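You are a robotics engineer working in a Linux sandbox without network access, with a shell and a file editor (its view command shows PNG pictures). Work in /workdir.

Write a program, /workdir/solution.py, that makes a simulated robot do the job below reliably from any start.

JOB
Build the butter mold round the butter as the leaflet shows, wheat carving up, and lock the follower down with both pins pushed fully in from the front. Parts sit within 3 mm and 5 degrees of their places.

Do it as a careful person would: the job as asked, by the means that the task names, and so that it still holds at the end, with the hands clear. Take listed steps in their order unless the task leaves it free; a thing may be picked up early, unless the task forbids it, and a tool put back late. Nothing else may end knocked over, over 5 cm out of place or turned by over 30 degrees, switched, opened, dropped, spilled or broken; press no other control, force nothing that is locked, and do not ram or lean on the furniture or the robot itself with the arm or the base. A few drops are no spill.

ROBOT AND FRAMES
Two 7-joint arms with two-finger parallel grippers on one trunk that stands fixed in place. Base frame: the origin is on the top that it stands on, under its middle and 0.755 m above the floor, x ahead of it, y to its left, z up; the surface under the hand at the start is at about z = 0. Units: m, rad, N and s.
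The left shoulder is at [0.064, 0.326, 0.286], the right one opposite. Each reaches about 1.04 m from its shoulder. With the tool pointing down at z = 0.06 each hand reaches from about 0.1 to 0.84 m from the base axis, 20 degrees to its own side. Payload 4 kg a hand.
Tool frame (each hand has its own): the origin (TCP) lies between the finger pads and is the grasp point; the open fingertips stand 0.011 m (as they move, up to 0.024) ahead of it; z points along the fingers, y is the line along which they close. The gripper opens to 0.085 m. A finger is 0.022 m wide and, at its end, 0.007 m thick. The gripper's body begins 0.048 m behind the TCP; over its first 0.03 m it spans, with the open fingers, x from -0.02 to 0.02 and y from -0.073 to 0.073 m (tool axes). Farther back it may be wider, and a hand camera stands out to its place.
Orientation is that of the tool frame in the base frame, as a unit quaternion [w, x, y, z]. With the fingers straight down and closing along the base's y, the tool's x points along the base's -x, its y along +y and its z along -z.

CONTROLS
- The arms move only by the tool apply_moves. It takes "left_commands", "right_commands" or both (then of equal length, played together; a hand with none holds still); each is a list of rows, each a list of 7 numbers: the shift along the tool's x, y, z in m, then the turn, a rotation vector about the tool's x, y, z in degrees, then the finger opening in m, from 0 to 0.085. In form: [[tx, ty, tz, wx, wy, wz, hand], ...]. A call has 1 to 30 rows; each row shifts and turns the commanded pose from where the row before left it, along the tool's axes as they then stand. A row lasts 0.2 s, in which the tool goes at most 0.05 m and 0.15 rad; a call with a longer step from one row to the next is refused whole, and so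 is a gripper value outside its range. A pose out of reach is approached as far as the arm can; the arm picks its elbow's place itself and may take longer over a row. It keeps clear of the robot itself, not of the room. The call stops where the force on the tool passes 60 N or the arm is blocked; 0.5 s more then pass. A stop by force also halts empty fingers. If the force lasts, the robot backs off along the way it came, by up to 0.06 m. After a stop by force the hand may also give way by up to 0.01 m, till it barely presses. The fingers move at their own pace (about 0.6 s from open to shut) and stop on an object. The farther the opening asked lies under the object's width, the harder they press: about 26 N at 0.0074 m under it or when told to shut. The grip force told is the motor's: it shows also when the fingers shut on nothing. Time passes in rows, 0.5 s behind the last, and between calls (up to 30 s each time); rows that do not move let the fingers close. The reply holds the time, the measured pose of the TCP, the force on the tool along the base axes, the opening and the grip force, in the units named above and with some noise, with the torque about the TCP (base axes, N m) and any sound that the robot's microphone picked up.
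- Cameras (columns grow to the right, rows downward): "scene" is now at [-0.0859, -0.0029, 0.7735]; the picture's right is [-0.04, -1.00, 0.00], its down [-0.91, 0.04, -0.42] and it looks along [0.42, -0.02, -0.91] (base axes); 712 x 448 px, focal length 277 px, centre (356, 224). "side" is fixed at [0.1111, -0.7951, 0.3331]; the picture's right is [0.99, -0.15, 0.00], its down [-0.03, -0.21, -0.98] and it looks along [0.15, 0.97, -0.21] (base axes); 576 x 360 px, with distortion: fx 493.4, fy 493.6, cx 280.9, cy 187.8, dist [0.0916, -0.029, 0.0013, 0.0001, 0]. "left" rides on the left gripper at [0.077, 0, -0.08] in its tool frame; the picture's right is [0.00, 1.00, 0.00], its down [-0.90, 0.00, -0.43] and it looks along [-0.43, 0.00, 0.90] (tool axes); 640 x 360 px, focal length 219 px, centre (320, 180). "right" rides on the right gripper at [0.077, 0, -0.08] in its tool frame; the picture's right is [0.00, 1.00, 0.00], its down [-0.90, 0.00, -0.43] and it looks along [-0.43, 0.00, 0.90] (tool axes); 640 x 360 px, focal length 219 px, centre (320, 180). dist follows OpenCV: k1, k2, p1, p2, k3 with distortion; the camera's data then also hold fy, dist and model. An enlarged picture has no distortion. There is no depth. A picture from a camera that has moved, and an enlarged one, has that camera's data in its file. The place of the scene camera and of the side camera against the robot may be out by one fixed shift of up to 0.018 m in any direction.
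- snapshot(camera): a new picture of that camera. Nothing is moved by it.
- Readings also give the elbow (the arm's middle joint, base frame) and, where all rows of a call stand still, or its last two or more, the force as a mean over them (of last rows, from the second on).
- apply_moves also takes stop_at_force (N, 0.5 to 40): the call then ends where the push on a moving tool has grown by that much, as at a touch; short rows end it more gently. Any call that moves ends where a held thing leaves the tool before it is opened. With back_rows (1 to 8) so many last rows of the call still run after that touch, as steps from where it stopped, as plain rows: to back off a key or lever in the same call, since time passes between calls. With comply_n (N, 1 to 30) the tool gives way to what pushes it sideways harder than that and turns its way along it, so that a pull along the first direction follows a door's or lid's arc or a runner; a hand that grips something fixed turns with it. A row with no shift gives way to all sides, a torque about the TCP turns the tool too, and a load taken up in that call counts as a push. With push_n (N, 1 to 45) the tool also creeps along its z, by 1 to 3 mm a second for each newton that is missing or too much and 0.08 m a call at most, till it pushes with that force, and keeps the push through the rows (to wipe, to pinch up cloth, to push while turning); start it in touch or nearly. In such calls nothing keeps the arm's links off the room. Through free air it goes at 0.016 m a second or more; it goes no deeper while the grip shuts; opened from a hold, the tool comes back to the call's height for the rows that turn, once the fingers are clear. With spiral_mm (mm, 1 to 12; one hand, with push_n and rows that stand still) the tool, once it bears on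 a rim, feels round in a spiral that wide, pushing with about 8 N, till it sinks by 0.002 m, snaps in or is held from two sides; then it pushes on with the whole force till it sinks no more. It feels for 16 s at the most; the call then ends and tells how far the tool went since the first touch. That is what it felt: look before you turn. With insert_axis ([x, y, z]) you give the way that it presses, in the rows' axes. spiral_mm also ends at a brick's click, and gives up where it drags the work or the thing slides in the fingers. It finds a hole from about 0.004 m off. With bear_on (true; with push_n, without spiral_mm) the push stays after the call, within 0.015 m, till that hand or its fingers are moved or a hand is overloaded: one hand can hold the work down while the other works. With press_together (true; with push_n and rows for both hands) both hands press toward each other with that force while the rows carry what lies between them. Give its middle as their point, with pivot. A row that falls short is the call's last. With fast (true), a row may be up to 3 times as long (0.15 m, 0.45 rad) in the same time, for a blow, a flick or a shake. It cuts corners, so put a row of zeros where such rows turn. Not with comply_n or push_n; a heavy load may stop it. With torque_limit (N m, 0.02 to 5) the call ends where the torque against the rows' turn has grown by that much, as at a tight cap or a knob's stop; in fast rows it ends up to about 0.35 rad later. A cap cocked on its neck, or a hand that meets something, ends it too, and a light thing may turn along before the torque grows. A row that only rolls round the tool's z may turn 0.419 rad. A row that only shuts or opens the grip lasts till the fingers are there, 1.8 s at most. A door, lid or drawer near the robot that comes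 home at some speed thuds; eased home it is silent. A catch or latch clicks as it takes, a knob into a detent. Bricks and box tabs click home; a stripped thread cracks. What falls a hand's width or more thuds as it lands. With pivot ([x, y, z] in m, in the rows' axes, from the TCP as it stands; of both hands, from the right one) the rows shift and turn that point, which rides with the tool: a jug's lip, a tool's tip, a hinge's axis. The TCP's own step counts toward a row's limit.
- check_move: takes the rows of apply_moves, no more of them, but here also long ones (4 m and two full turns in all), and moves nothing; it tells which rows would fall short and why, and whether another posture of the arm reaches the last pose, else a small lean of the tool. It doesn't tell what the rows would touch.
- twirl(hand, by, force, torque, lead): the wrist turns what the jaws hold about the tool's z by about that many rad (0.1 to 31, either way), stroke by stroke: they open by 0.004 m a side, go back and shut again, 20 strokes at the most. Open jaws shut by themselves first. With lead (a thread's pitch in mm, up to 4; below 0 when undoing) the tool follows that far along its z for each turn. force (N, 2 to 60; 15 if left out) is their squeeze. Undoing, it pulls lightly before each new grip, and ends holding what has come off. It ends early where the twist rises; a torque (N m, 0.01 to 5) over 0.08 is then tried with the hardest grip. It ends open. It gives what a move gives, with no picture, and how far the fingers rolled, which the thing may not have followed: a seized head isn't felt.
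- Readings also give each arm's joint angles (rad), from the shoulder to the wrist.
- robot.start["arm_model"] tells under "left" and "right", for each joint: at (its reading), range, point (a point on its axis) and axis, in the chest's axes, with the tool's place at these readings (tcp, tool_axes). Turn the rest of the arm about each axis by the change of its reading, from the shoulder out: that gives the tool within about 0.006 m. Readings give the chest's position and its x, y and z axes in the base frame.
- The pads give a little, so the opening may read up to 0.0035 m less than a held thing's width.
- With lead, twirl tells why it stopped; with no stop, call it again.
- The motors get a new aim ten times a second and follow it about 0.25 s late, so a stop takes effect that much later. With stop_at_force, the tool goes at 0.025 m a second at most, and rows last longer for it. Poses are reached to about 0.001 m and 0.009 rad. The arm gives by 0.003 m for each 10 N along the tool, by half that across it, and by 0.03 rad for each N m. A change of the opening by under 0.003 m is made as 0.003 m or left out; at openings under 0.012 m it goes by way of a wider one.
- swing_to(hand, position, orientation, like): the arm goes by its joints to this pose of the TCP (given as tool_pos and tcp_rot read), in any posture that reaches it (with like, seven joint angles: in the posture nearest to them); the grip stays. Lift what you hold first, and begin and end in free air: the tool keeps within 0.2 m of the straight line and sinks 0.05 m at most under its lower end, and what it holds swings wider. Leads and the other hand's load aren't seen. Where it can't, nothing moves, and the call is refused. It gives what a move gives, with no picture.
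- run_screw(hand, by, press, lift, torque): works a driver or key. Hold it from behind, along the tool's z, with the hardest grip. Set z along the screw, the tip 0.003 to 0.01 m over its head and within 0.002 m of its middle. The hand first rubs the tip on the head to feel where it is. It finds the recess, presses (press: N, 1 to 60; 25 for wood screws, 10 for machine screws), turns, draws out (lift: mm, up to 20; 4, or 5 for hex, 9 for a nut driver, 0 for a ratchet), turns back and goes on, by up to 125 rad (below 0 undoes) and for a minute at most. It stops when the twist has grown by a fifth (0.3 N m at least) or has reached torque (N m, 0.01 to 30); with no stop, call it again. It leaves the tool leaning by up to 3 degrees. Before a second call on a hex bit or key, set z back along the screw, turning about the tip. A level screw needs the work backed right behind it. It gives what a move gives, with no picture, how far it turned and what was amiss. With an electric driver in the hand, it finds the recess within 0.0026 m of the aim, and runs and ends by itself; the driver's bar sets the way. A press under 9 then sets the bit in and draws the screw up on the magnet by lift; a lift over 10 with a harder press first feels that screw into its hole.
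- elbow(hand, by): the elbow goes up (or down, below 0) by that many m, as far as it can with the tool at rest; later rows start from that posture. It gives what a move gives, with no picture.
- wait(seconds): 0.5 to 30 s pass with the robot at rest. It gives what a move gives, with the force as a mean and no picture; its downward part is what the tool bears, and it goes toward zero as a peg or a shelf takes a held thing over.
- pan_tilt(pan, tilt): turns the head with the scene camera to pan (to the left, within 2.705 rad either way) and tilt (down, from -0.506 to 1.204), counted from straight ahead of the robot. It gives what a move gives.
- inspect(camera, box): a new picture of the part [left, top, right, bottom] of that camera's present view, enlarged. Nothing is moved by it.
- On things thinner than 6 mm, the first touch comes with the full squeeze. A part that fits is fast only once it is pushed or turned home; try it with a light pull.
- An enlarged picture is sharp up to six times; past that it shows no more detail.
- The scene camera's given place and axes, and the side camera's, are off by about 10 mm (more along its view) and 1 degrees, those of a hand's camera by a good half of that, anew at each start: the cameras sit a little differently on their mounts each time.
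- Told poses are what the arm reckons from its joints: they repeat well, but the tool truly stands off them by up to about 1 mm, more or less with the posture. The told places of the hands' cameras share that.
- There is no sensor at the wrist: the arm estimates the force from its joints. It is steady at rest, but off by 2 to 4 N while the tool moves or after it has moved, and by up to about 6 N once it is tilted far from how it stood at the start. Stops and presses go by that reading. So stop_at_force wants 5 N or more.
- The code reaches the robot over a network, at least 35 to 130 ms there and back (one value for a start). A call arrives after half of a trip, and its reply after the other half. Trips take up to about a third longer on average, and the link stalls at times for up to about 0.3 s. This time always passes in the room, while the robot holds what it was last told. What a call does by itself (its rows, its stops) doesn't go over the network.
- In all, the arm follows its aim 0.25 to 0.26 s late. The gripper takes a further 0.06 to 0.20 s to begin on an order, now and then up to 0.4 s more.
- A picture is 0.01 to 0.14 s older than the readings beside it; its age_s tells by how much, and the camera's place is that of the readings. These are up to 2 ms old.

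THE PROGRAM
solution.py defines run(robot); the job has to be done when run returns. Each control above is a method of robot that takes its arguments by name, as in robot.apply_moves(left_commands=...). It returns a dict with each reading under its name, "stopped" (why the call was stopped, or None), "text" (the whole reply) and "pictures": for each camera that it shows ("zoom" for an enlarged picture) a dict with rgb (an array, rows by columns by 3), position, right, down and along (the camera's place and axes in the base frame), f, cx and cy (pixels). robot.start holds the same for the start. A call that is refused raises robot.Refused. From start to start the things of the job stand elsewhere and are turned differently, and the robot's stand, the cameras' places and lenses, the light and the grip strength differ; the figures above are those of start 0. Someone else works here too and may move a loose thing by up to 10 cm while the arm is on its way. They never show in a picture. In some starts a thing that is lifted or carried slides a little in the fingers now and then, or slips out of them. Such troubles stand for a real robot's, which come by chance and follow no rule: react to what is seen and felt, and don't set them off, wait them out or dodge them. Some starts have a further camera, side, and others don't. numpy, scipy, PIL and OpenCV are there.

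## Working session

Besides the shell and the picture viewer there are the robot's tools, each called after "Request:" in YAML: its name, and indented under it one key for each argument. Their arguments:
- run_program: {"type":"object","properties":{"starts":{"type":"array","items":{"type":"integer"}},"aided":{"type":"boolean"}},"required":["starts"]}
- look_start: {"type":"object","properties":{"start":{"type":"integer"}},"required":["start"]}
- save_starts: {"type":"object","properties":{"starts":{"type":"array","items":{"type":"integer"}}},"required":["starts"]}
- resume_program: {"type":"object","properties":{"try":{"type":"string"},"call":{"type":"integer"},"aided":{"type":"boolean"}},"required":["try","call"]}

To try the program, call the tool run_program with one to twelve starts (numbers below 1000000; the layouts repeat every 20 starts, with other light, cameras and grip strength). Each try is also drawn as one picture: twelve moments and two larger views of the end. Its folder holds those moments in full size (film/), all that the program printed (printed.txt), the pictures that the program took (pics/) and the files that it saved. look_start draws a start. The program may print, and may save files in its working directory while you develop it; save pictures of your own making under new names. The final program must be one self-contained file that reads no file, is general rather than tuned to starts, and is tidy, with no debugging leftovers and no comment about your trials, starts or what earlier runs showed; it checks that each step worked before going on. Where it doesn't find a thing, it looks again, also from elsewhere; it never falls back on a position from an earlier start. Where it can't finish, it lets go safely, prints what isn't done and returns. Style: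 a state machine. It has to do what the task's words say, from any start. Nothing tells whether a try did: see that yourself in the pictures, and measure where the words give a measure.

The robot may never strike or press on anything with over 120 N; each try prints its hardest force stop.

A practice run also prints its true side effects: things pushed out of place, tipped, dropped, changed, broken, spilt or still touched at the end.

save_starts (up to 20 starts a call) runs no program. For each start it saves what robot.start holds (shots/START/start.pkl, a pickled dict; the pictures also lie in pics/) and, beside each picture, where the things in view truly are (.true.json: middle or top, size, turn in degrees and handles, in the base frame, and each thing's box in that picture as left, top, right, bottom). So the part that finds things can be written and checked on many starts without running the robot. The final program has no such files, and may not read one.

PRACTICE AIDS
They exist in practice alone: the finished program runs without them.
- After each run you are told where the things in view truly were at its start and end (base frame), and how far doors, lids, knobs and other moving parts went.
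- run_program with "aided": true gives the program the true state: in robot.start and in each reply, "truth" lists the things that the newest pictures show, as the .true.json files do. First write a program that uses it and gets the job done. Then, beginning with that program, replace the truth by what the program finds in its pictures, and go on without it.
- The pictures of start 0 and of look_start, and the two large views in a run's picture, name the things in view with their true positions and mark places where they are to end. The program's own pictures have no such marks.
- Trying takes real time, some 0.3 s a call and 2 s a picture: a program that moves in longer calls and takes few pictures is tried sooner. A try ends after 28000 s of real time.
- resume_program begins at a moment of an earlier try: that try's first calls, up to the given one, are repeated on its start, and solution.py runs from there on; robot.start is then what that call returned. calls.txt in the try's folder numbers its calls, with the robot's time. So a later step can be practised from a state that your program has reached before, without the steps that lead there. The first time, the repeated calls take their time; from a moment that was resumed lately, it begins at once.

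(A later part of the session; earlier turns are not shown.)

```bash
cd /workdir && ls -la . src src_v1 && cat build.sh && wc -l src/*
```

```text
.:
total 328
drwxr-xr-x 10 agent agent  4096 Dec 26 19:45 .
drwxr-xr-x 22 root  root   4096 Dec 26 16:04 ..
drwxr-xr-x  2 agent agent  4096 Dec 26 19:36 __pycache__
-rw-r--r--  1 agent agent  4884 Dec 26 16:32 base2.py
-rwxr-xr-x  1 agent agent   343 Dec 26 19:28 build.sh
-rw-r--r--  1 agent agent   180 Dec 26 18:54 ed.py
-rw-r--r--  1 agent agent   839 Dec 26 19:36 h1.py
-rwxr-xr-x  1 agent agent   303 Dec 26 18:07 lg.sh
-rw-r--r--  1 agent agent  1813 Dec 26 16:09 lib0.py
-rw-r--r--  1 agent agent   820 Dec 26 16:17 m1.py
-rw-r--r--  1 agent agent  2346 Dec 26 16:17 m2.py
-rw-r--r--  1 agent agent  1101 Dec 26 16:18 m3.py
-rw-r--r--  1 agent agent  1378 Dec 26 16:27 m4.py
-rw-r--r--  1 agent agent  1588 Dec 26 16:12 meas.py
-rw-r--r--  1 agent agent   690 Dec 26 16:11 mont.py
drwxr-xr-x  2 agent agent  4096 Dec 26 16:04 pics
-rw-r--r--  1 agent agent  7986 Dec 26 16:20 proto.py
-rw-r--r--  1 agent agent  9998 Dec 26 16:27 proto2.py
-rw-r--r--  1 agent agent   411 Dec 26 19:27 pv.py
drwxr-xr-x 41 agent agent  4096 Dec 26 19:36 runs
drwxr-xr-x 22 agent agent  4096 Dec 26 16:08 shots
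-rw-r--r--  1 agent agent 65765 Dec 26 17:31 sol_dev.py
-rw-r--r--  1 agent agent 72285 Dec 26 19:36 solution.py
drwxr-xr-x  2 agent agent  4096 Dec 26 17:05 src
drwxr-xr-x  2 agent agent  4096 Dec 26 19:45 src_v1
drwxr-xr-x  3 agent agent  4096 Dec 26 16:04 start0
-rw-r--r--  1 agent agent   937 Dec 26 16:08 summ.py
-rw-r--r--  1 agent agent  1697 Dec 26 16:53 t0.py
-rw-r--r--  1 agent agent   756 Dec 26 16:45 t1.py
-rw-r--r--  1 agent agent   705 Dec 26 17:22 t10.py
-rw-r--r--  1 agent agent   913 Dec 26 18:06 t11.py
-rw-r--r--  1 agent agent   404 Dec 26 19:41 t12.py
-rw-r--r--  1 agent agent   957 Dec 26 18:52 t13.py
-rw-r--r--  1 agent agent   884 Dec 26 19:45 t14.py
-rw-r--r--  1 agent agent  2357 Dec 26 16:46 t2.py
-rw-r--r--  1 agent agent  2218 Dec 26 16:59 t3.py
-rw-r--r--  1 agent agent  1124 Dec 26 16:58 t4.py
-rw-r--r--  1 agent agent   968 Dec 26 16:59 t5.py
-rw-r--r--  1 agent agent  1835 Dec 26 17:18 t6.py
-rw-r--r--  1 agent agent   557 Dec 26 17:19 t7.py
-rw-r--r--  1 agent agent  1715 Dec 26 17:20 t8.py
-rw-r--r--  1 agent agent   868 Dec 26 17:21 t9.py
drwxr-xr-x  2 agent agent  4096 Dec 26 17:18 v
-rw-r--r--  1 agent agent  5621 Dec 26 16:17 vis0.py

src:
total 92
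drwxr-xr-x  2 agent agent  4096 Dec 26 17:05 .
drwxr-xr-x 10 agent agent  4096 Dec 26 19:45 ..
-rw-r--r--  1 agent agent  9448 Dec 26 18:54 a_geom.py
-rw-r--r--  1 agent agent 10280 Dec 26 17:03 b_vision.py
-rw-r--r--  1 agent agent  5353 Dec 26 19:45 c_kit.py
-rw-r--r--  1 agent agent 10849 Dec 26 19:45 d_robot.py
-rw-r--r--  1 agent agent 30611 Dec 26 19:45 e_job.py
-rw-r--r--  1 agent agent  7314 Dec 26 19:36 z_dev.py

src_v1:
total 88
drwxr-xr-x  2 agent agent  4096 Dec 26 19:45 .
drwxr-xr-x 10 agent agent  4096 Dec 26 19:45 ..
-rw-r--r--  1 agent agent  9448 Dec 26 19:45 a_geom.py
-rw-r--r--  1 agent agent 10280 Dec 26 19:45 b_vision.py
-rw-r--r--  1 agent agent  3373 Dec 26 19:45 c_kit.py
-rw-r--r--  1 agent agent 10478 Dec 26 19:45 d_robot.py
-rw-r--r--  1 agent agent 30503 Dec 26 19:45 e_job.py
-rw-r--r--  1 agent agent  7314 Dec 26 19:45 z_dev.py
#!/bin/bash
cd /workdir; cat src/a_geom.py src/b_vision.py src/c_kit.py src/d_robot.py src/e_job.py > solution.py
[ "$1" = dev ] && cat src/z_dev.py >> solution.py
[ -n "$2" ] && echo "RESUME = '$(ls /workdir/runs/$2*/state$3.pkl)'" >> solution.py
[ -n "$4" ] && echo "$4" >> solution.py
python3 -m py_compile solution.py && wc -l solution.py
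  231 src/a_geom.py
  197 src/b_vision.py
  116 src/c_kit.py
  240 src/d_robot.py
  626 src/e_job.py
  116 src/z_dev.py
 1526 total
```

```bash
cd /workdir && cat src/a_geom.py src/c_kit.py
```

```text
import itertools
from dataclasses import dataclass, replace

import cv2
import numpy as np
from scipy.optimize import least_squares
from scipy.spatial.transform import Rotation

MM = 0.001


# ---------------------------------------------------------------- poses (4 x 4 matrices)

def unit(v):
    v = np.asarray(v, float)
    return v / np.maximum(np.linalg.norm(v, axis=-1, keepdims=True), 1e-12)


def frame(position=(0, 0, 0), rotation=np.eye(3)):
    pose = np.eye(4)
    pose[:3, :3], pose[:3, 3] = rotation, position
    return pose


def shift(x=0.0, y=0.0, z=0.0):
    return frame((x, y, z))


def turn(axis, degrees):
    return frame(rotation=Rotation.from_euler(axis, degrees, degrees=True).as_matrix())


def twist(v):
    """The pose for a shift v[:3] and a rotation vector v[3:]."""
    return frame(v[:3], Rotation.from_rotvec(v[3:]).as_matrix())


def untwist(pose):
    return np.r_[pose[:3, 3], Rotation.from_matrix(pose[:3, :3]).as_rotvec()]


def inv(pose):
    return frame(-pose[:3, :3].T @ pose[:3, 3], pose[:3, :3].T)


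def apply(pose, points):
    return np.asarray(points) @ pose[:3, :3].T + pose[:3, 3]


def at_height(pose, z):
    return shift(z=z - pose[2, 3]) @ pose


def apart(a, b):
    """Distance (m) and angle (degrees) between two poses."""
    step = untwist(inv(a) @ b)
    return np.linalg.norm(step[:3]), np.degrees(np.linalg.norm(step[3:]))


def spread(x, y, z, about_x, about_y, about_z):
    """An uncertainty of a pose, given in mm and degrees."""
    return np.r_[np.array([x, y, z]) * MM, np.radians([about_x, about_y, about_z])]


DOWN = turn('y', 180)
HALF_TURN = turn('z', 180)


# ---------------------------------------------------------------- shapes (given in mm)

def box_grid(boxes):
    """Boxes (x0, x1, y0, y1, z0, z1) in mm as an array of ranges in m."""
    return np.sort(np.array(boxes, float).reshape(-1, 3, 2), axis=-1) * MM


def mirrored(box, axis):
    other = list(box)
    other[2 * axis:2 * axis + 2] = -box[2 * axis + 1], -box[2 * axis]
    return [box, tuple(other)]


def carve(solid, cuts=()):
    """Cut boxes out of a box. Gives what is left as boxes, and its outer edges."""
    boxes = box_grid([solid, *cuts])
    grid = [np.unique(boxes[:, axis]) for axis in range(3)]
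    middles = np.stack(np.meshgrid(*[(g[1:] + g[:-1]) / 2 for g in grid], indexing='ij'), -1)
    within = [((middles > box[:, 0]) & (middles < box[:, 1])).all(-1) for box in boxes]
    full = within[0] & (np.sum(within, axis=0) == 1)
    cells = [[grid[axis][i:i + 2] for axis, i in enumerate(cell)] for cell in np.argwhere(full)]
    edges = []
    for a in range(3):
        b, c = (a + 1) % 3, (a + 2) % 3
        filled = np.pad(full, 1).transpose(a, b, c)[1:-1].astype(int)
        around = filled[:, 1:, 1:] + filled[:, :-1, 1:] + filled[:, 1:, :-1] + filled[:, :-1, :-1]
        for j, k in itertools.product(range(len(grid[b])), range(len(grid[c]))):
            for ends in np.flatnonzero(np.diff(np.r_[0, around[:, j, k] == 1, 0])).reshape(-1, 2):
                edge = np.zeros((2, 3))
                edge[:, a], edge[:, b], edge[:, c] = grid[a][ends], grid[b][j], grid[c][k]
                edges.append(edge)
    return np.array(cells), np.array(edges)


def circle(middle, axis, radius, sides=24):
    """The corners of a circle, the first one twice."""
    u = unit(np.cross(axis, [0.3, 0.5, 0.8]))
    angles = np.linspace(0, 2 * np.pi, sides + 1)[:, None]
    return middle + radius * (np.cos(angles) * u + np.sin(angles) * np.cross(unit(axis), u))


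def chain(corners):
    """The edges from each corner to the next."""
    return list(zip(corners[:-1], corners[1:]))


def cloud(boxes, step=0.006):
    """Points on the edges and faces of boxes."""
    points = []
    for box in boxes:
        lines = [np.linspace(low, high, 2 + int((high - low) / step)) for low, high in box]
        grid = np.stack(np.meshgrid(*lines, indexing='ij'), -1).reshape(-1, 3)
        points.append(grid[(np.isclose(grid, box[:, 0]) | np.isclose(grid, box[:, 1])).any(1)])
    return np.vstack(points)


def hidden(points, eye, boxes):
    """Which points have one of the boxes between them and the eye."""
    rays = eye - points
    length = np.linalg.norm(rays, axis=1, keepdims=True)
    rays = np.where(np.abs(rays) < 1e-9, 1e-9, rays) / length
    crossings = (boxes[None] - points[:, None, :, None]) / rays[:, None, :, None]
    enters, leaves = crossings.min(-1).max(-1), crossings.max(-1).min(-1)
    return ((leaves > np.maximum(enters, 0.6 * MM) + 1e-5) & (enters < length)).any(1)


def clearance(points, solids):
    """The least distance from points to solids, each a pose and boxes; below 0 if inside."""
    least = np.inf
    for pose, boxes in solids:
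        local = apply(inv(pose), points)
        near = ((local > boxes[..., 0].min(0) - 0.02) & (local < boxes[..., 1].max(0) + 0.02)).all(1)
        out = np.abs(local[near, None] - boxes.mean(-1)) - np.diff(boxes)[..., 0] / 2
        distance = np.linalg.norm(np.maximum(out, 0), axis=-1) + np.minimum(out.max(-1), 0)
        least = min(least, distance.min(initial=0.02))
    return least


class Shape:
    """A thing as boxes within it, boxes around it (its bulk), and its straight and curved edges."""

    def __init__(self, boxes, edges=(), curved=lambda eye: [], bulk=None):
        self.boxes, self.edges, self.curved = boxes, np.reshape(edges, (-1, 2, 3)), curved
        self.bulk = boxes if bulk is None else box_grid(bulk)
        self.corners = cloud(self.bulk, 1.0)
        inner = boxes.mean(-1, keepdims=True) + 0.7 * (boxes - boxes.mean(-1, keepdims=True))
        self.core = cloud(inner, 0.008)

    def outline(self, eye, step=2.5 * MM):
        """Points on the edges in sight from the eye, and the edges' directions there."""
        edges = np.vstack([self.edges, np.reshape(self.curved(eye), (-1, 2, 3))])
        runs = edges[:, 1] - edges[:, 0]
        counts = np.maximum(1, (np.linalg.norm(runs, axis=1) / step).astype(int))
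        which = np.repeat(np.arange(len(edges)), counts)
        shares = np.concatenate([np.arange(1, n + 1) / (n + 1) for n in counts])
        points = edges[which, 0] + shares[:, None] * runs[which]
        seen = ~hidden(points, eye, self.boxes)
        return points[seen], unit(runs[which])[seen]


def flanks(eye, a, b, radius_a, radius_b):
    """The two lines that bound a cylinder or cone from a to b, seen from the eye."""
    side = unit(np.cross(b - a, a - eye))
    return [(a + s * radius_a * side, b + s * radius_b * side) for s in (1, -1)]


def slab_shape():
    grooves = mirrored((27.4, 40.8, -90.9, 90.9, -8, 0), 0) + mirrored((-54.9, 54.9, 50.5, 63.8, -8, 0), 1)
    boxes, edges = carve((-66, 66, -105, 105, -26, 0), grooves)
    return Shape(boxes, edges[(edges[..., 2] == 0).all(1)])


def butter_shape(width=50.0):
    radius, half = 4 * MM, width / 2
    (core,), edges = carve((-43.5, 43.5, 4 - half, half - 4, 4, 18))

    def curved(eye):
        lines = [(a, line) for a, b in edges for line in flanks(eye, a, b, radius, radius)]
        return [line for a, line in lines if ((line[0] - a) * (a - core.mean(-1)) > -1e-12).all()]

    within = box_grid([(-46, 46, 1.5 - half, half - 1.5, 1.5, 20.5)])
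    return Shape(within, curved=curved, bulk=[(-47.5, 47.5, -25, 25, 0, 22)])


def follower_shape():
    plate, edges = carve((-50.5, 50.5, -27.5, 27.5, 0, 10))
    foot, stem_low, stem_high, knob_low, knob_high = np.outer([10, 16, 30, 37, 48], [0, 0, MM])
    knob = np.vstack([circle(middle, foot, 7 * MM, 36) for middle in (knob_low, knob_high)])

    def curved(eye):
        outward = circle(0, knob.mean(0) - eye, 5 * MM, 36)
        return (chain(knob[(outward @ knob.T).argmax(1)] + outward)
                + flanks(eye, stem_low, stem_high, 7.5 * MM, 7.5 * MM))

    within = box_grid([(-5, 5, -5, 5, 10, 36), (-10.5, 10.5, -5, 5, 36, 49), (-5, 5, -10.5, 10.5, 36, 49)])
    return Shape(np.vstack([plate, within]), [*edges, *chain(circle(foot, foot, 10.3 * MM))], curved,
                 bulk=[(-50.5, 50.5, -27.5, 27.5, 0, 10), (-12, 12, -12, 12, 10, 54)])


def pin_shape():
    end, neck, taper, tip = np.outer([-54, -34, 48, 54], [MM, 0, 0])
    head, shaft, point = 7.7 * MM, 2.8 * MM, 1.3 * MM

    def curved(eye):
        return (flanks(eye, end, neck, head, head) + flanks(eye, neck, taper, shaft, shaft)
                + flanks(eye, taper, tip, shaft, point))

    within = box_grid([(-54, -34, -5.4, 5.4, -5.4, 5.4), (-34, 49, -1.9, 1.9, -1.9, 1.9), (49, 54, -0.9, 0.9, -0.9, 0.9)])
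    rims = chain(circle(end, tip, head)) + chain(circle(neck, tip, head)) + chain(circle(tip, tip, point, 12))
    return Shape(within, rims, curved, bulk=[(-54, -34, -8, 8, -8, 8), (-34, 54, -3, 3, -3, 3)])


def joined(outlined, others):
    """One shape from (pose, shape) pairs that stand square to each other; the others only hide edges."""
    boxes = [np.sort(apply(pose, shape.boxes.swapaxes(1, 2)).swapaxes(1, 2)) for pose, shape in outlined + others]
    return Shape(np.vstack(boxes), np.vstack([apply(pose, shape.edges) for pose, shape in outlined]))


SLAB_SHAPE = slab_shape()
BLOCK_SHAPE = Shape(*carve((-50, 50, -27, 27, 0, 12)))
SHORT_SHAPE = Shape(*carve((-54, 54, -6, 6, 0, 68), mirrored((27.4, 40.6, -6, 6, 34, 68), 0)))
LONG_SHAPE = Shape(*carve((-90, 90, -6, 6, 0, 68), mirrored((50.5, 63.9, -6, 6, 0, 34.5), 0)))
BUTTER_SHAPE, FOLLOWER_SHAPE, PIN_SHAPE = butter_shape(), follower_shape(), pin_shape()


# ---------------------------------------------------------------- the kit and the leaflet's steps

BOARD_TOP, SLAB_TOP = 12 * MM, 38 * MM


@dataclass(eq=False)
class Rest:
    """A way to lie on level ground: the poses over the ground, and the outline at its height."""
    poses: list
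    plan: list
    top: float


@dataclass(eq=False)
class Clasp:
    """A grip for a part that has fallen over. Its axes start between the fingertips: y across, z toward the hand."""
    axes: np.ndarray
    width: float
    slack: float                # how much wider the fingers come down
    offsets: tuple              # where along its x it may be taken, mm


@dataclass(eq=False)
class Kind:
    """A kind of part. Its origin is the middle of its underside (of a pin: of its axis), x along its length."""
    name: str
    shape: Shape
    tint: tuple
    rests: list                 # how it lies the right way up
    width: float = 0.0          # where it is gripped
    tips: tuple = ()            # the heights of the fingertips on it, the best first, mm
    offsets: tuple = (0,)       # where along its length it may be gripped, mm
    hover: float = 0.0          # how far over its place it is lined up
    press: float = 0.0          # how far past its place it is lowered, to feel the seat
    falls: tuple = ()           # how it lies when it has fallen over
    clasps: tuple = ()


def upright(length, width, top):
    return Rest([np.eye(4)], [(0, length, width)], top * MM)


def toppled(shape, tilts, width):
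    """Tipped about its length to either side, by these angles; from above it looks about that wide."""
    poses = []
    for tilt in (*tilts, *np.negative(tilts)):
        corners = apply(turn('x', tilt), shape.corners)
        poses.append(shift(0, -(corners[:, 1].min() + corners[:, 1].max()) / 2, -corners[:, 2].min()) @ turn('x', tilt))
    top = np.mean([apply(pose, shape.core)[:, 2].mean() for pose in poses]) + 4 * MM
    return Rest(poses, [(0, np.ptp(shape.corners[:, 0]) / MM, width)], top)


ON_FACE = turn('x', -90)
ACROSS = turn('z', 90)


def wall_falls(shape):
    return toppled(shape, (90, 75, 55), 68), toppled(shape, (65, 45, 25), 50)


def wall_clasps(offsets, ear_x, ear_z, ear_width):
    """Across the wall's height, or by one of the ears beyond its slots."""
    ears = [Clasp(shift(x * MM, -2 * MM, ear_z * MM) @ ON_FACE @ ACROSS, ear_width * MM, 0.005, (0, 5, -5))
            for x in (ear_x, -ear_x)]
    return Clasp(shift(0, -0.004, 0.034) @ ON_FACE, 0.068, 0.014, offsets), *ears


SLAB = Kind('slab', SLAB_SHAPE, None, [Rest([shift(z=26 * MM)], [(0, 132, 210), (0, 55, 101)], 26 * MM)])
BLOCK = Kind('wheat block', BLOCK_SHAPE, (0.32, 0.38), [upright(100, 54, 12)], width=0.054, tips=(2,),
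             offsets=(0, 12, -12, 24, -24, 33, -33), hover=0.016, press=0.003,
             clasps=(Clasp(shift(z=0.010) @ turn('x', 180), 0.054, 0.010, (30, -30, 39, -39)),))
SHORT = Kind('end wall', SHORT_SHAPE, (0.50, 0.28), [upright(108, 12, 68)], width=0.012, tips=(36, 56),
             offsets=(0, 16, -16), hover=0.018, press=0.003,
             falls=wall_falls(SHORT_SHAPE), clasps=wall_clasps((45, -45), 47.3, 53, 13.4))
LONG = Kind('side wall', LONG_SHAPE, (0.20, 0.25), [upright(180, 12, 68)], width=0.012, tips=(46, 57),
            offsets=(0, 20, -20), hover=0.076, press=0.003,
            falls=wall_falls(LONG_SHAPE), clasps=wall_clasps((42, -42, 77, -77), 77, 16, 26.1))
BUTTER = Kind('butter', BUTTER_SHAPE, (0.13, 0.46), [upright(93, 48, 20)], width=0.050, tips=(3,),
              offsets=(0, 10, -10, 20, -20), hover=0.056, press=-0.001)
FOLLOWER = Kind('follower', FOLLOWER_SHAPE, (0.50, 0.28), [upright(101, 55, 10)], width=0.024, tips=(24,),
                hover=0.034, press=-0.001, falls=(toppled(FOLLOWER_SHAPE, (110, 70, 35), 40),),
                clasps=(Clasp(shift(0, 0.012, 0.005) @ ON_FACE, 0.010, 0.012, (40, -40)),))
PIN_CRADLED, PIN_LYING = shift(z=0.018), shift(z=0.006) @ turn('y', 3.5)
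PIN = Kind('pin', PIN_SHAPE, (0.20, 0.50), [Rest([PIN_CRADLED, PIN_LYING], [(-44, 20, 16), (10, 88, 6)], 0.014)],
           width=0.016, tips=(-9, -5), offsets=(-50,), hover=0.045)


@dataclass(eq=False)
class Step:
    """A part and its place, in the axes of the slab's top (x away from the robot)."""
    name: str
    kind: Kind
    place: np.ndarray


STEPS = [
    Step('the wheat block', BLOCK, ACROSS),
    Step('the right end wall', SHORT, shift(0, -0.057, -0.008)),
    Step('the left end wall', SHORT, shift(0, 0.057, -0.008)),
    Step('the butter', BUTTER, shift(z=0.012) @ ACROSS),
    Step('the back wall', LONG, shift(0.034, 0, -0.008) @ ACROSS),
    Step('the front wall', LONG, shift(-0.034, 0, -0.008) @ ACROSS),
    Step('the follower', FOLLOWER, shift(z=0.034) @ ACROSS),
    Step('the left pin', PIN, shift(-0.006, 0.031, 0.049)),
    Step('the right pin', PIN, shift(-0.006, -0.031, 0.049)),
]
PIN_TRAVEL = 0.094      # from the tip just before the front wall to the head against it


def mold_of(steps):
    """The slab with the parts of these steps in their places."""
    walls = [(step.place, step.kind.shape) for step in steps if step.kind in (SHORT, LONG)]
    others = [(step.place, step.kind.shape) for step in steps if step.kind not in (SHORT, LONG)]
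    return Kind('mold', joined([(np.eye(4), SLAB_SHAPE), *walls], others), None, SLAB.rests)
```

```bash
cd /workdir && cat src/b_vision.py src/d_robot.py
```

```text
# ---------------------------------------------------------------- pictures

# Brightness and two colour differences; the latter weigh more, as shadows and gloss barely change them.
OPPONENT = np.array([[0.4, 0.4, 0.4], [2, -2, 0], [0, 2, -2]], np.float32).T


def tint_of(colours):
    """A colour without its brightness: log of red over green, and of green over blue."""
    return -np.diff(np.log(colours + 0.02), axis=-1)


class View:
    """A picture with its camera's pose; `mount` corrects the told pose, in the camera's axes."""

    def __init__(self, picture, mount=np.eye(4), covers=(), grey=(0.0, 0.0)):
        axes = np.stack([picture['right'], picture['down'], picture['along']], 1)
        self.pose = frame(picture['position'], Rotation.from_matrix(axes).as_matrix()) @ mount
        self.f, self.centre = picture['f'], np.array([picture['cx'], picture['cy']]) - 0.5
        self.image = cv2.GaussianBlur(picture['rgb'].astype(np.float32) / 255, (0, 0), 0.7)
        self.covers, self.grey = list(covers), grey

    @property
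    def eye(self):
        return self.pose[:3, 3]

    def pixels(self, local):
        return self.centre + self.f * local[..., :2] / np.maximum(local[..., 2:], 1e-4)

    def project(self, points):
        return self.pixels((points - self.eye) @ self.pose[:3, :3])

    def sample(self, pixels, image=None):
        flat = np.clip(pixels, -9999, 9999).astype(np.float32).reshape(len(pixels), -1, 2)
        values = cv2.remap(self.image if image is None else image, flat[..., 0], flat[..., 1],
                           cv2.INTER_LINEAR, borderMode=cv2.BORDER_REPLICATE)
        return values.reshape(*pixels.shape[:-1], -1)

    def in_frame(self, pixels):
        return ((pixels > 3) & (pixels < np.array(self.image.shape[1::-1]) - 4)).all(-1)

    def shows(self, points, solids=()):
        """Which points lie in the picture with nothing known in front of them."""
        shown = self.in_frame(self.project(points))
        for pose, boxes in [*self.covers, *solids]:
            if shown.any():
                shown[shown] = ~hidden(apply(inv(pose), points[shown]), apply(inv(pose), self.eye), boxes)
        return shown

    def outline(self, shape, pose, solids=()):
        """The shape's edge points that should show: their places, directions and normals in the picture."""
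        points, ways = shape.outline(apply(inv(pose), self.eye))
        shown = self.shows(apply(pose, points), solids)
        points, ways = points[shown], ways[shown]
        along = unit(self.project(apply(pose, points + 1e-4 * ways)) - self.project(apply(pose, points)))
        return points, ways, along[:, ::-1] * [1, -1]

    def pixels_per_m(self, pose):
        return self.f / np.linalg.norm(pose[:3, 3] - self.eye)

    def likeness(self, colours, tint):
        """How well colours match a tint (0 to 1), allowing for the camera's cast and for paler or deeper shades."""
        if tint is None:
            return np.ones(colours.shape[:-1])
        seen = tint_of(colours) - self.grey
        depth = np.clip(seen @ tint / np.dot(tint, tint), 0.6, 1.5)
        return np.exp(-0.5 * (((seen - depth[..., None] * tint) / 0.08) ** 2).sum(-1))

    def nearest_edges(self, pixels, normals, reach):
        """Look for an edge along each normal: how far off it lies, and how clear it is (0 to 1)."""
        offsets = np.arange(-np.ceil(reach) - 2, np.ceil(reach) + 3)
        across = offsets[:, None, None] * normals[:, None, None]
        along = np.arange(-2, 3)[:, None] * (normals[:, ::-1] * [1, -1])[:, None, None]
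        profile = self.sample(pixels[:, None, None] + across + along).mean(2)
        slope = np.linalg.norm((profile[:, 2:] - profile[:, :-2]) @ OPPONENT, axis=-1) / 2
        contrast = (slope / (0.1 + profile[:, 1:-1].mean(-1)))[:, 1:-1]
        before, peak, after = slope[:, :-2], slope[:, 1:-1], slope[:, 2:]
        places = offsets[2:-2] + 0.5 * (before - after) / np.minimum(before - 2 * peak + after, -1e-9)
        merit = ((peak > before) & (peak >= after) & (contrast > 0.012)) * np.sqrt(contrast)
        merit *= np.exp(-0.5 * np.minimum((places / (0.6 * reach)) ** 2, 50))
        best = np.arange(len(pixels)), merit.argmax(1)
        return np.clip(places[best], -reach - 1, reach + 1), (merit[best] > 0) * np.minimum(contrast[best] / 0.05, 1)


def fit(shape, pose, views, doubt, reach, solids=(), mount_doubt=np.zeros(6)):
    """Move a shape onto the edges in the pictures, from up to `reach` (m) away.

    `doubt` and `mount_doubt` say how far the shape, and the views' common camera on its mount,
    may be off. Gives the shape's pose and corrects the views.
    """
    scale = np.r_[doubt, mount_doubt]
    free = np.flatnonzero(scale)
    cameras, state = [view.pose for view in views], np.zeros(12)

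    def placed(values):
        return pose @ twist(values[:6] * scale[:6]), twist(values[6:] * scale[6:])

    for width in np.geomspace(reach, 0.8 * MM, 6):
        current, matches = placed(state)[0], []
        for view, camera in zip(views, cameras):
            points, _, normals = view.outline(shape, current, solids)
            if len(points) > 4:
                span = np.clip(width * view.pixels_per_m(current), 2.5, 40)
                pixels = view.project(apply(current, points))
                offsets, clear = view.nearest_edges(pixels, normals, span)
                matches.append((view, inv(camera), points, normals, pixels + offsets[:, None] * normals, clear, span))
        if not matches:
            break
        clear = np.concatenate([match[5] for match in matches])
        spans = np.concatenate([np.full(len(match[2]), match[6]) for match in matches])

        def misses(values):
            thing, mount = placed(values)
            return np.concatenate([
                ((found - view.pixels(apply(inv(mount) @ camera @ thing, points))) * normals).sum(1)
                for view, camera, points, normals, found, _, _ in matches])

        miss = misses(state)
        slopes = np.stack([(miss - misses(state + 1e-3 * np.eye(12)[k])) / 1e-3 for k in free], 1)
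        for softness in (0.6, 0.4, 0.25, 0.2, 0.2):
            weights = clear / (1 + (miss / (softness * spans)) ** 2) ** 2 / (0.5 * spans) ** 2
            step = np.linalg.solve(slopes.T @ (slopes * weights[:, None]) + np.eye(len(free)),
                                   slopes.T @ (weights * miss) - state[free])
            state[free] += step
            miss = miss - slopes @ step
        for view, camera in zip(views, cameras):
            view.pose = camera @ placed(state)[1]
    return placed(state)[0]


def support(shape, pose, views, solids=()):
    """How well the pictures bear out the shape's edges (0 to 1), in each of its three directions."""
    totals, counts = np.zeros(3), np.zeros(3)
    for view in views:
        points, ways, normals = view.outline(shape, pose, solids)
        if len(points):
            span = max(1.2, 0.8 * MM * view.pixels_per_m(pose))
            offsets, clear = view.nearest_edges(view.project(apply(pose, points)), normals, span)
            totals += np.bincount(np.abs(ways).argmax(1), clear * np.exp(-0.5 * (offsets / span) ** 2), 3)
            counts += np.bincount(np.abs(ways).argmax(1), minlength=3)
    if counts.sum() < 20:
        return 0.0
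    return np.exp(np.average(np.log((totals + 0.5) / (counts + 0.5)), weights=np.sqrt(counts)))


def spot(view, plan, height, tint, middle, extent, count):
    """The likeliest places, around a middle, of a level outline of that height and tint.

    The outline is a row of rectangles (x of the middle, length, width), in mm.
    """
    cell, plan = 1.5 * MM, np.array(plan) * MM
    radius = np.hypot(np.abs(plan[:, 0]) + plan[:, 1] / 2, plan[:, 2] / 2).max()
    xs, ys = (np.arange(-half - radius, half + radius, cell) for half in extent)
    grid = np.stack(np.meshgrid(middle[0] + xs, middle[1] + ys, [height], indexing='ij'), -1)[:, :, 0]
    pixels = view.project(grid)
    blur = max(0.3, 0.4 * cell * view.pixels_per_m(shift(*middle[:2], height)))
    level = view.sample(pixels, cv2.GaussianBlur(view.image, (0, 0), blur))
    shown = view.in_frame(pixels).astype(np.float32)
    tinted = (view.likeness(level, tint) * shown).astype(np.float32)
    slopes = np.stack(np.gradient(level @ OPPONENT, axis=(0, 1))) * (shown / (0.1 + level.mean(-1)))[..., None]
    tensor = np.einsum('ixyc,jxyc->ijxy', slopes, slopes)
    reach = int(radius / cell) + 2
    cells = np.stack(np.mgrid[-reach:reach + 1, -reach:reach + 1], -1)[:, :, None] * cell

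    def mean_over(image, masks):
        means = [cv2.filter2D(image, -1, (mask / mask.sum()).astype(np.float32), borderType=cv2.BORDER_CONSTANT)
                 for mask in np.moveaxis(masks, -1, 0)]
        return np.mean(means, axis=0)

    yaws, scores = np.arange(0, 360 if plan[:, 0].any() else 180, 3), []
    for yaw in yaws:
        axes = turn('z', yaw)[:2, :2].astype(np.float32)
        beyond = np.abs(cells @ axes - plan[:, :2] * [1, 0]) - plan[:, 1:] / 2
        steep = np.sqrt(np.abs(np.einsum('ia,ja,ijxy->axy', axes, axes, tensor)))
        score = mean_over(tinted, (beyond < 0).all(-1))
        for a in (0, 1):
            lines = cv2.dilate(np.clip((steep[a] - steep[1 - a]) / 0.08, 0, 1), np.ones((3, 3)))
            score *= 0.15 + mean_over(lines, (np.abs(beyond[..., a]) < 0.75 * cell) & (beyond[..., 1 - a] < 0))
        scores.append(score)
    best, turns, places = np.max(scores, 0), yaws[np.argmax(scores, 0)], []
    least = 0.3 * best.max()
    while len(places) < count and best.max() > least:
        i, j = np.unravel_index(best.argmax(), best.shape)
        places.append(shift(*grid[i, j, :2]) @ turn('z', turns[i, j]))
        best[max(0, i - 6):i + 7, max(0, j - 6):j + 7] = 0
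    return places


def belief(shape, tint, pose, views, solids=()):
    """How sure it is (0 to 1) that a thing of that shape and tint is at that pose."""
    points, likeness = apply(pose, shape.core), []
    for view in views:
        shown = view.shows(points, solids)
        if shown.any():
            likeness += list(view.likeness(view.sample(view.project(points[shown])), tint))
    return support(shape, pose, views, solids) * min(1.0, np.sum(likeness) / max(len(likeness), 10) / 0.7)


# ---------------------------------------------------------------- the robot

OPEN = 0.085
WRIST = 0.31            # from the TCP back to the wrist
FRONT_LANE = 0.20       # sideways travel keeps this far ahead of the trunk


def fingertip(opening):
    """How far the fingertips stand ahead of the TCP."""
    return np.sqrt(0.0575 ** 2 - (opening / 2 - 0.0057) ** 2) - 0.0335


def finger_boxes(opening):
    tip, pad = fingertip(opening) / MM, opening / 2 / MM
    half = [(-11, 11, pad, pad + 8, tip - 12, tip), (-11, 11, pad, pad + 13, tip - 40, tip - 8),
            (-14, 14, pad, pad + 22, tip - 58, tip - 36), (-8, 8, pad, pad + 33, tip - 62, tip - 42),
            (-8, 8, pad, pad / 2 + 53, tip - 80, tip - 58), (-8, 8, 10, 69, -95, tip - 75),
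            (-20, 20, 0, pad + 14, -85, -48), (-20, 20, 0.65 * pad + 3, pad + 14, -48, tip - 45)]
    return box_grid([box for side in half for box in mirrored(side, 1)])


def hand_boxes(opening):
    body_and_camera = box_grid([(-40, 40, -43, 43, -310, -85), (40, 100, -46, 46, -115, -78)])
    return np.vstack([finger_boxes(opening), body_and_camera])


def heading(tool):
    """The tool's turn about the vertical, in degrees."""
    r = tool[:3, :3] @ DOWN[:3, :3].T
    return np.degrees(np.arctan2(r[1, 0] - r[0, 1], r[0, 0] + r[1, 1]))


def route(start, end, height):
    """Waypoints from one pose to another: up to a height, across in front of the trunk, and down."""
    high = [at_height(pose, max(height, pose[2, 3])) for pose in (start, end)]
    ahead = [shift(x=max(0.0, FRONT_LANE - pose[0, 3])) @ pose for pose in high]
    return [high[0], *ahead, high[1], end]


class Camera:
    """A camera, with what has been learnt of its mount and its colour cast."""

    def __init__(self, rig, name):
        self.rig, self.name, self.mount, self.grey = rig, name, np.eye(4), (0.0, 0.1)
        self.whole = View(rig.robot.start['pictures'][name])

    def pose(self):
        return self.whole.pose

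    def covers(self):
        return [(arm.pose, (finger_boxes if arm.name == self.name else hand_boxes)(arm.width)) for arm in self.rig.arms]

    def look(self, points=None):
        """A new picture; enlarged, where points are given, so that it just holds them."""
        size = np.array(self.whole.image.shape[1::-1])
        share = 1.0
        if points is not None:
            pixels = np.clip(self.whole.pixels(apply(inv(self.pose() @ self.mount), points)), 0, size)
            share = max(0.2, ((np.ptp(pixels, axis=0) + 12) / size).max())
        if share > 0.8:
            picture = self.rig.robot.snapshot(camera=self.name)['pictures'][self.name]
        else:
            corner = np.clip((pixels.min(0) + pixels.max(0) - share * size) / 2, 0, (1 - share) * size)
            box = [int(round(v)) for v in (*corner, *(corner + share * size))]
            picture = self.rig.robot.inspect(camera=self.name, box=box)['pictures']['zoom']
        return View(picture, self.mount, self.covers(), self.grey)

    def learn_grey(self, slab, views):
        """Take the colour cast from the grey slab."""
        points = apply(slab, SLAB_SHAPE.core)
        colours = np.vstack([view.sample(view.project(points))[view.shows(points)] for view in views])
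        self.grey = np.median(tint_of(colours), axis=0)
        for view in views:
            view.grey = self.grey


class HandCamera(Camera):
    def __init__(self, arm):
        super().__init__(arm.rig, arm.name)
        self.arm, self.on_tool = arm, inv(arm.pose) @ self.whole.pose

    def pose(self):
        return self.arm.pose @ self.on_tool

    def facing(self, eye, target):
        """The tool's pose that has this camera at the eye, under the hand, looking at the target."""
        along = unit(np.subtract(target, eye))
        right = unit(np.cross([0, 0, 1], along))
        return frame(eye, np.stack([right, np.cross(along, right), along], 1)) @ inv(self.on_tool)


class Arm:
    """Moves one arm through poses in the base frame. `aim` follows the robot's commanded pose."""

    def __init__(self, rig, name):
        self.rig, self.name, self.side = rig, name, 1 if name == 'left' else -1
        self.shoulder = np.array([0.06, 0.33 * self.side, 0.286])
        self.aim, self.opening, self.emptied = self.pose, OPEN, False
        self.camera = HandCamera(self)
        self.parking = self.camera.facing((0.31, 0.57 * self.side, 0.36), (0.27, 0, 0))

    @property
    def solid(self):
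        return self.pose, hand_boxes(self.width)

    def read(self, key):
        return self.rig.readings[f'{self.name}_{key}']

    @property
    def pose(self):
        return frame(self.read('tool_pos'), Rotation.from_quat(np.roll(self.read('tcp_rot'), -1)).as_matrix())

    @property
    def width(self):
        return self.read('width')

    def azimuth(self, tool):
        x, y, _ = apply(tool, [0, 0, -WRIST]) - self.shoulder
        return np.degrees(np.arctan2(y, x))

    def winding(self, tool, near=165):
        """The tool's heading, counted so that the last joint can follow it."""
        middle = self.azimuth(tool) + self.side * near
        return middle + (heading(tool) - middle + 180) % 360 - 180

    def ease(self, tool):
        """1 for a pose well within reach, 0 for one at its edge."""
        stretch = np.linalg.norm(apply(tool, [0, 0, -WRIST]) - self.shoulder)
        wound = self.side * (self.winding(tool) - self.azimuth(tool))
        return min((stretch - 0.245) / 0.05, (0.73 - stretch) / 0.1, (wound - 10) / 40, (345 - wound) / 40, 1)

    def path(self, targets, step, twist_step):
        poses = [self.aim]
        start = self.winding(self.aim, 180 - np.degrees(self.read('joint angles')[6]))
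        for target in targets:
            origin, end = poses[-1], self.winding(target)
            upright_a, upright_b = (turn('z', -yaw) @ frame(rotation=pose[:3, :3])
                                    for yaw, pose in ((start, origin), (end, target)))
            lean, run = untwist(inv(upright_a) @ upright_b), target[:3, 3] - origin[:3, 3]
            angle = np.radians(abs(end - start)) + np.linalg.norm(lean)
            count = int(np.ceil(max(np.linalg.norm(run) / step, angle / twist_step) - 1e-6))
            poses += [shift(*origin[:3, 3] + t * run) @ turn('z', start + t * (end - start)) @ upright_a @ twist(t * lean)
                      for t in np.linspace(0, 1, count + 1)[1:]]
            start = end
        return poses

    def rows(self, poses):
        steps = [untwist(inv(a) @ b) for a, b in zip(poses, poses[1:])]
        return [[*map(float, step[:3]), *map(float, np.degrees(step[3:])), self.opening] for step in steps]

    def reaches(self, *targets):
        poses = self.path(targets, 0.4, 0.8)
        try:
            reply = self.rig.robot.check_move(**{f'{self.name}_commands': self.rows([*poses, poses[-1]])})
        except self.rig.robot.Refused:
            return False
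        return 'fall short' not in reply['text']

    def command(self, rows, **options):
        self.rig.readings = self.rig.robot.apply_moves(**{f'{self.name}_commands': rows}, **options)
        self.emptied |= 'left the tool' in (self.rig.readings['stopped'] or '')
        return self.rig.readings['stopped']

    def move(self, *targets, opening=None, step=0.035, guard=None):
        """Go through the targets; with a guard (N), only up to a touch. Tells whether it got there."""
        if opening is not None:
            self.opening = float(opening)
        poses = self.path(targets, step, 0.14)
        rows = self.rows([*poses, poses[-1]])
        for first in range(0, len(rows), 30):
            if self.command(rows[first:first + 30], **({'stop_at_force': guard} if guard else {})):
                self.aim = self.pose
                return False
        distance, angle = apart(poses[-1], self.pose)
        arrived = distance < 2 * MM and angle < 1.2
        if guard:
            self.aim = poses[-1]
        else:
            self.aim = poses[-1] @ twist(0.4 * untwist(inv(poses[-1]) @ self.pose)) if arrived else self.pose
        return arrived

    def travel(self, *targets, **options):
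        """Move through free air, and once more to the last target if the arm ends beside it."""
        return self.move(*targets, **options) or (
            not self.rig.readings['stopped'] and apart(self.aim, targets[-1])[0] < 0.02 and self.move(targets[-1]))

    def grip(self, opening):
        self.opening = float(opening)
        self.command(self.rows([self.aim, self.aim]))
        self.emptied = self.read('gripper_force') < 0.8

    def pinch(self, width):
        """Close on a soft thing by short strokes, until one of them ends with just enough force to carry it.

        The jaws squeeze hard once they are asked for much over a millimetre less than the width, so most
        strokes stay short of that.
        """
        for depth in (-0.7, 0.1, 0.6, *np.linspace(0.95, 1.25, 18), 1.4, 1.6, 2.0, 2.8, 3.7, 4.5, 5.3):
            opening, forces = width - depth * MM, []
            self.grip(opening + 3.4 * MM)
            while len(forces) < 3 and min(forces, default=1.0) >= 1.0:
                self.grip(opening)
                forces.append(self.read('gripper_force'))
            if len(forces) == 3 and np.mean(forces) >= 1.45:
                return

    def holds(self, width):
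        """Whether a thing of that width is in the fingers; a soft one may press back very little."""
        return abs(self.width - width) < 6 * MM and (self.read('gripper_force') > 0.8 or not self.emptied)

    def park(self, height):
        """Stand aside with the open hand, in the posture from which the whole board is in reach."""
        if apart(self.pose, self.parking)[0] > 5 * MM:
            self.move(*route(self.aim, self.parking, height))
        joints = self.read('joint angles')
        if joints[1] < 0 or joints[5] < 0 or apart(self.pose, self.parking)[0] > 5 * MM:
            if self.pose[2, 3] < 0.24:
                self.move(at_height(self.aim, 0.26))
            self.rig.readings = self.rig.robot.swing_to(
                hand=self.name, position=self.parking[:3, 3].tolist(), like=[-1.0, 0.5, 0.0, 1.3, 0.0, 1.5, 0.0],
                orientation=np.roll(Rotation.from_matrix(self.parking[:3, :3]).as_quat(), 1).tolist())
            self.aim = self.pose
        if self.opening != OPEN:
            self.grip(OPEN)


class Rig:
    def __init__(self, robot):
        self.robot, self.readings = robot, robot.start
        self.arms = [Arm(self, 'left'), Arm(self, 'right')]
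        self.scene = Camera(self, 'scene')

    def other(self, arm):
        return self.arms[arm is self.arms[0]]

    def turn_head(self, pan, tilt):
        self.readings = self.robot.pan_tilt(pan=pan, tilt=tilt)
        self.scene.whole = View(self.robot.snapshot(camera='scene')['pictures']['scene'])
```

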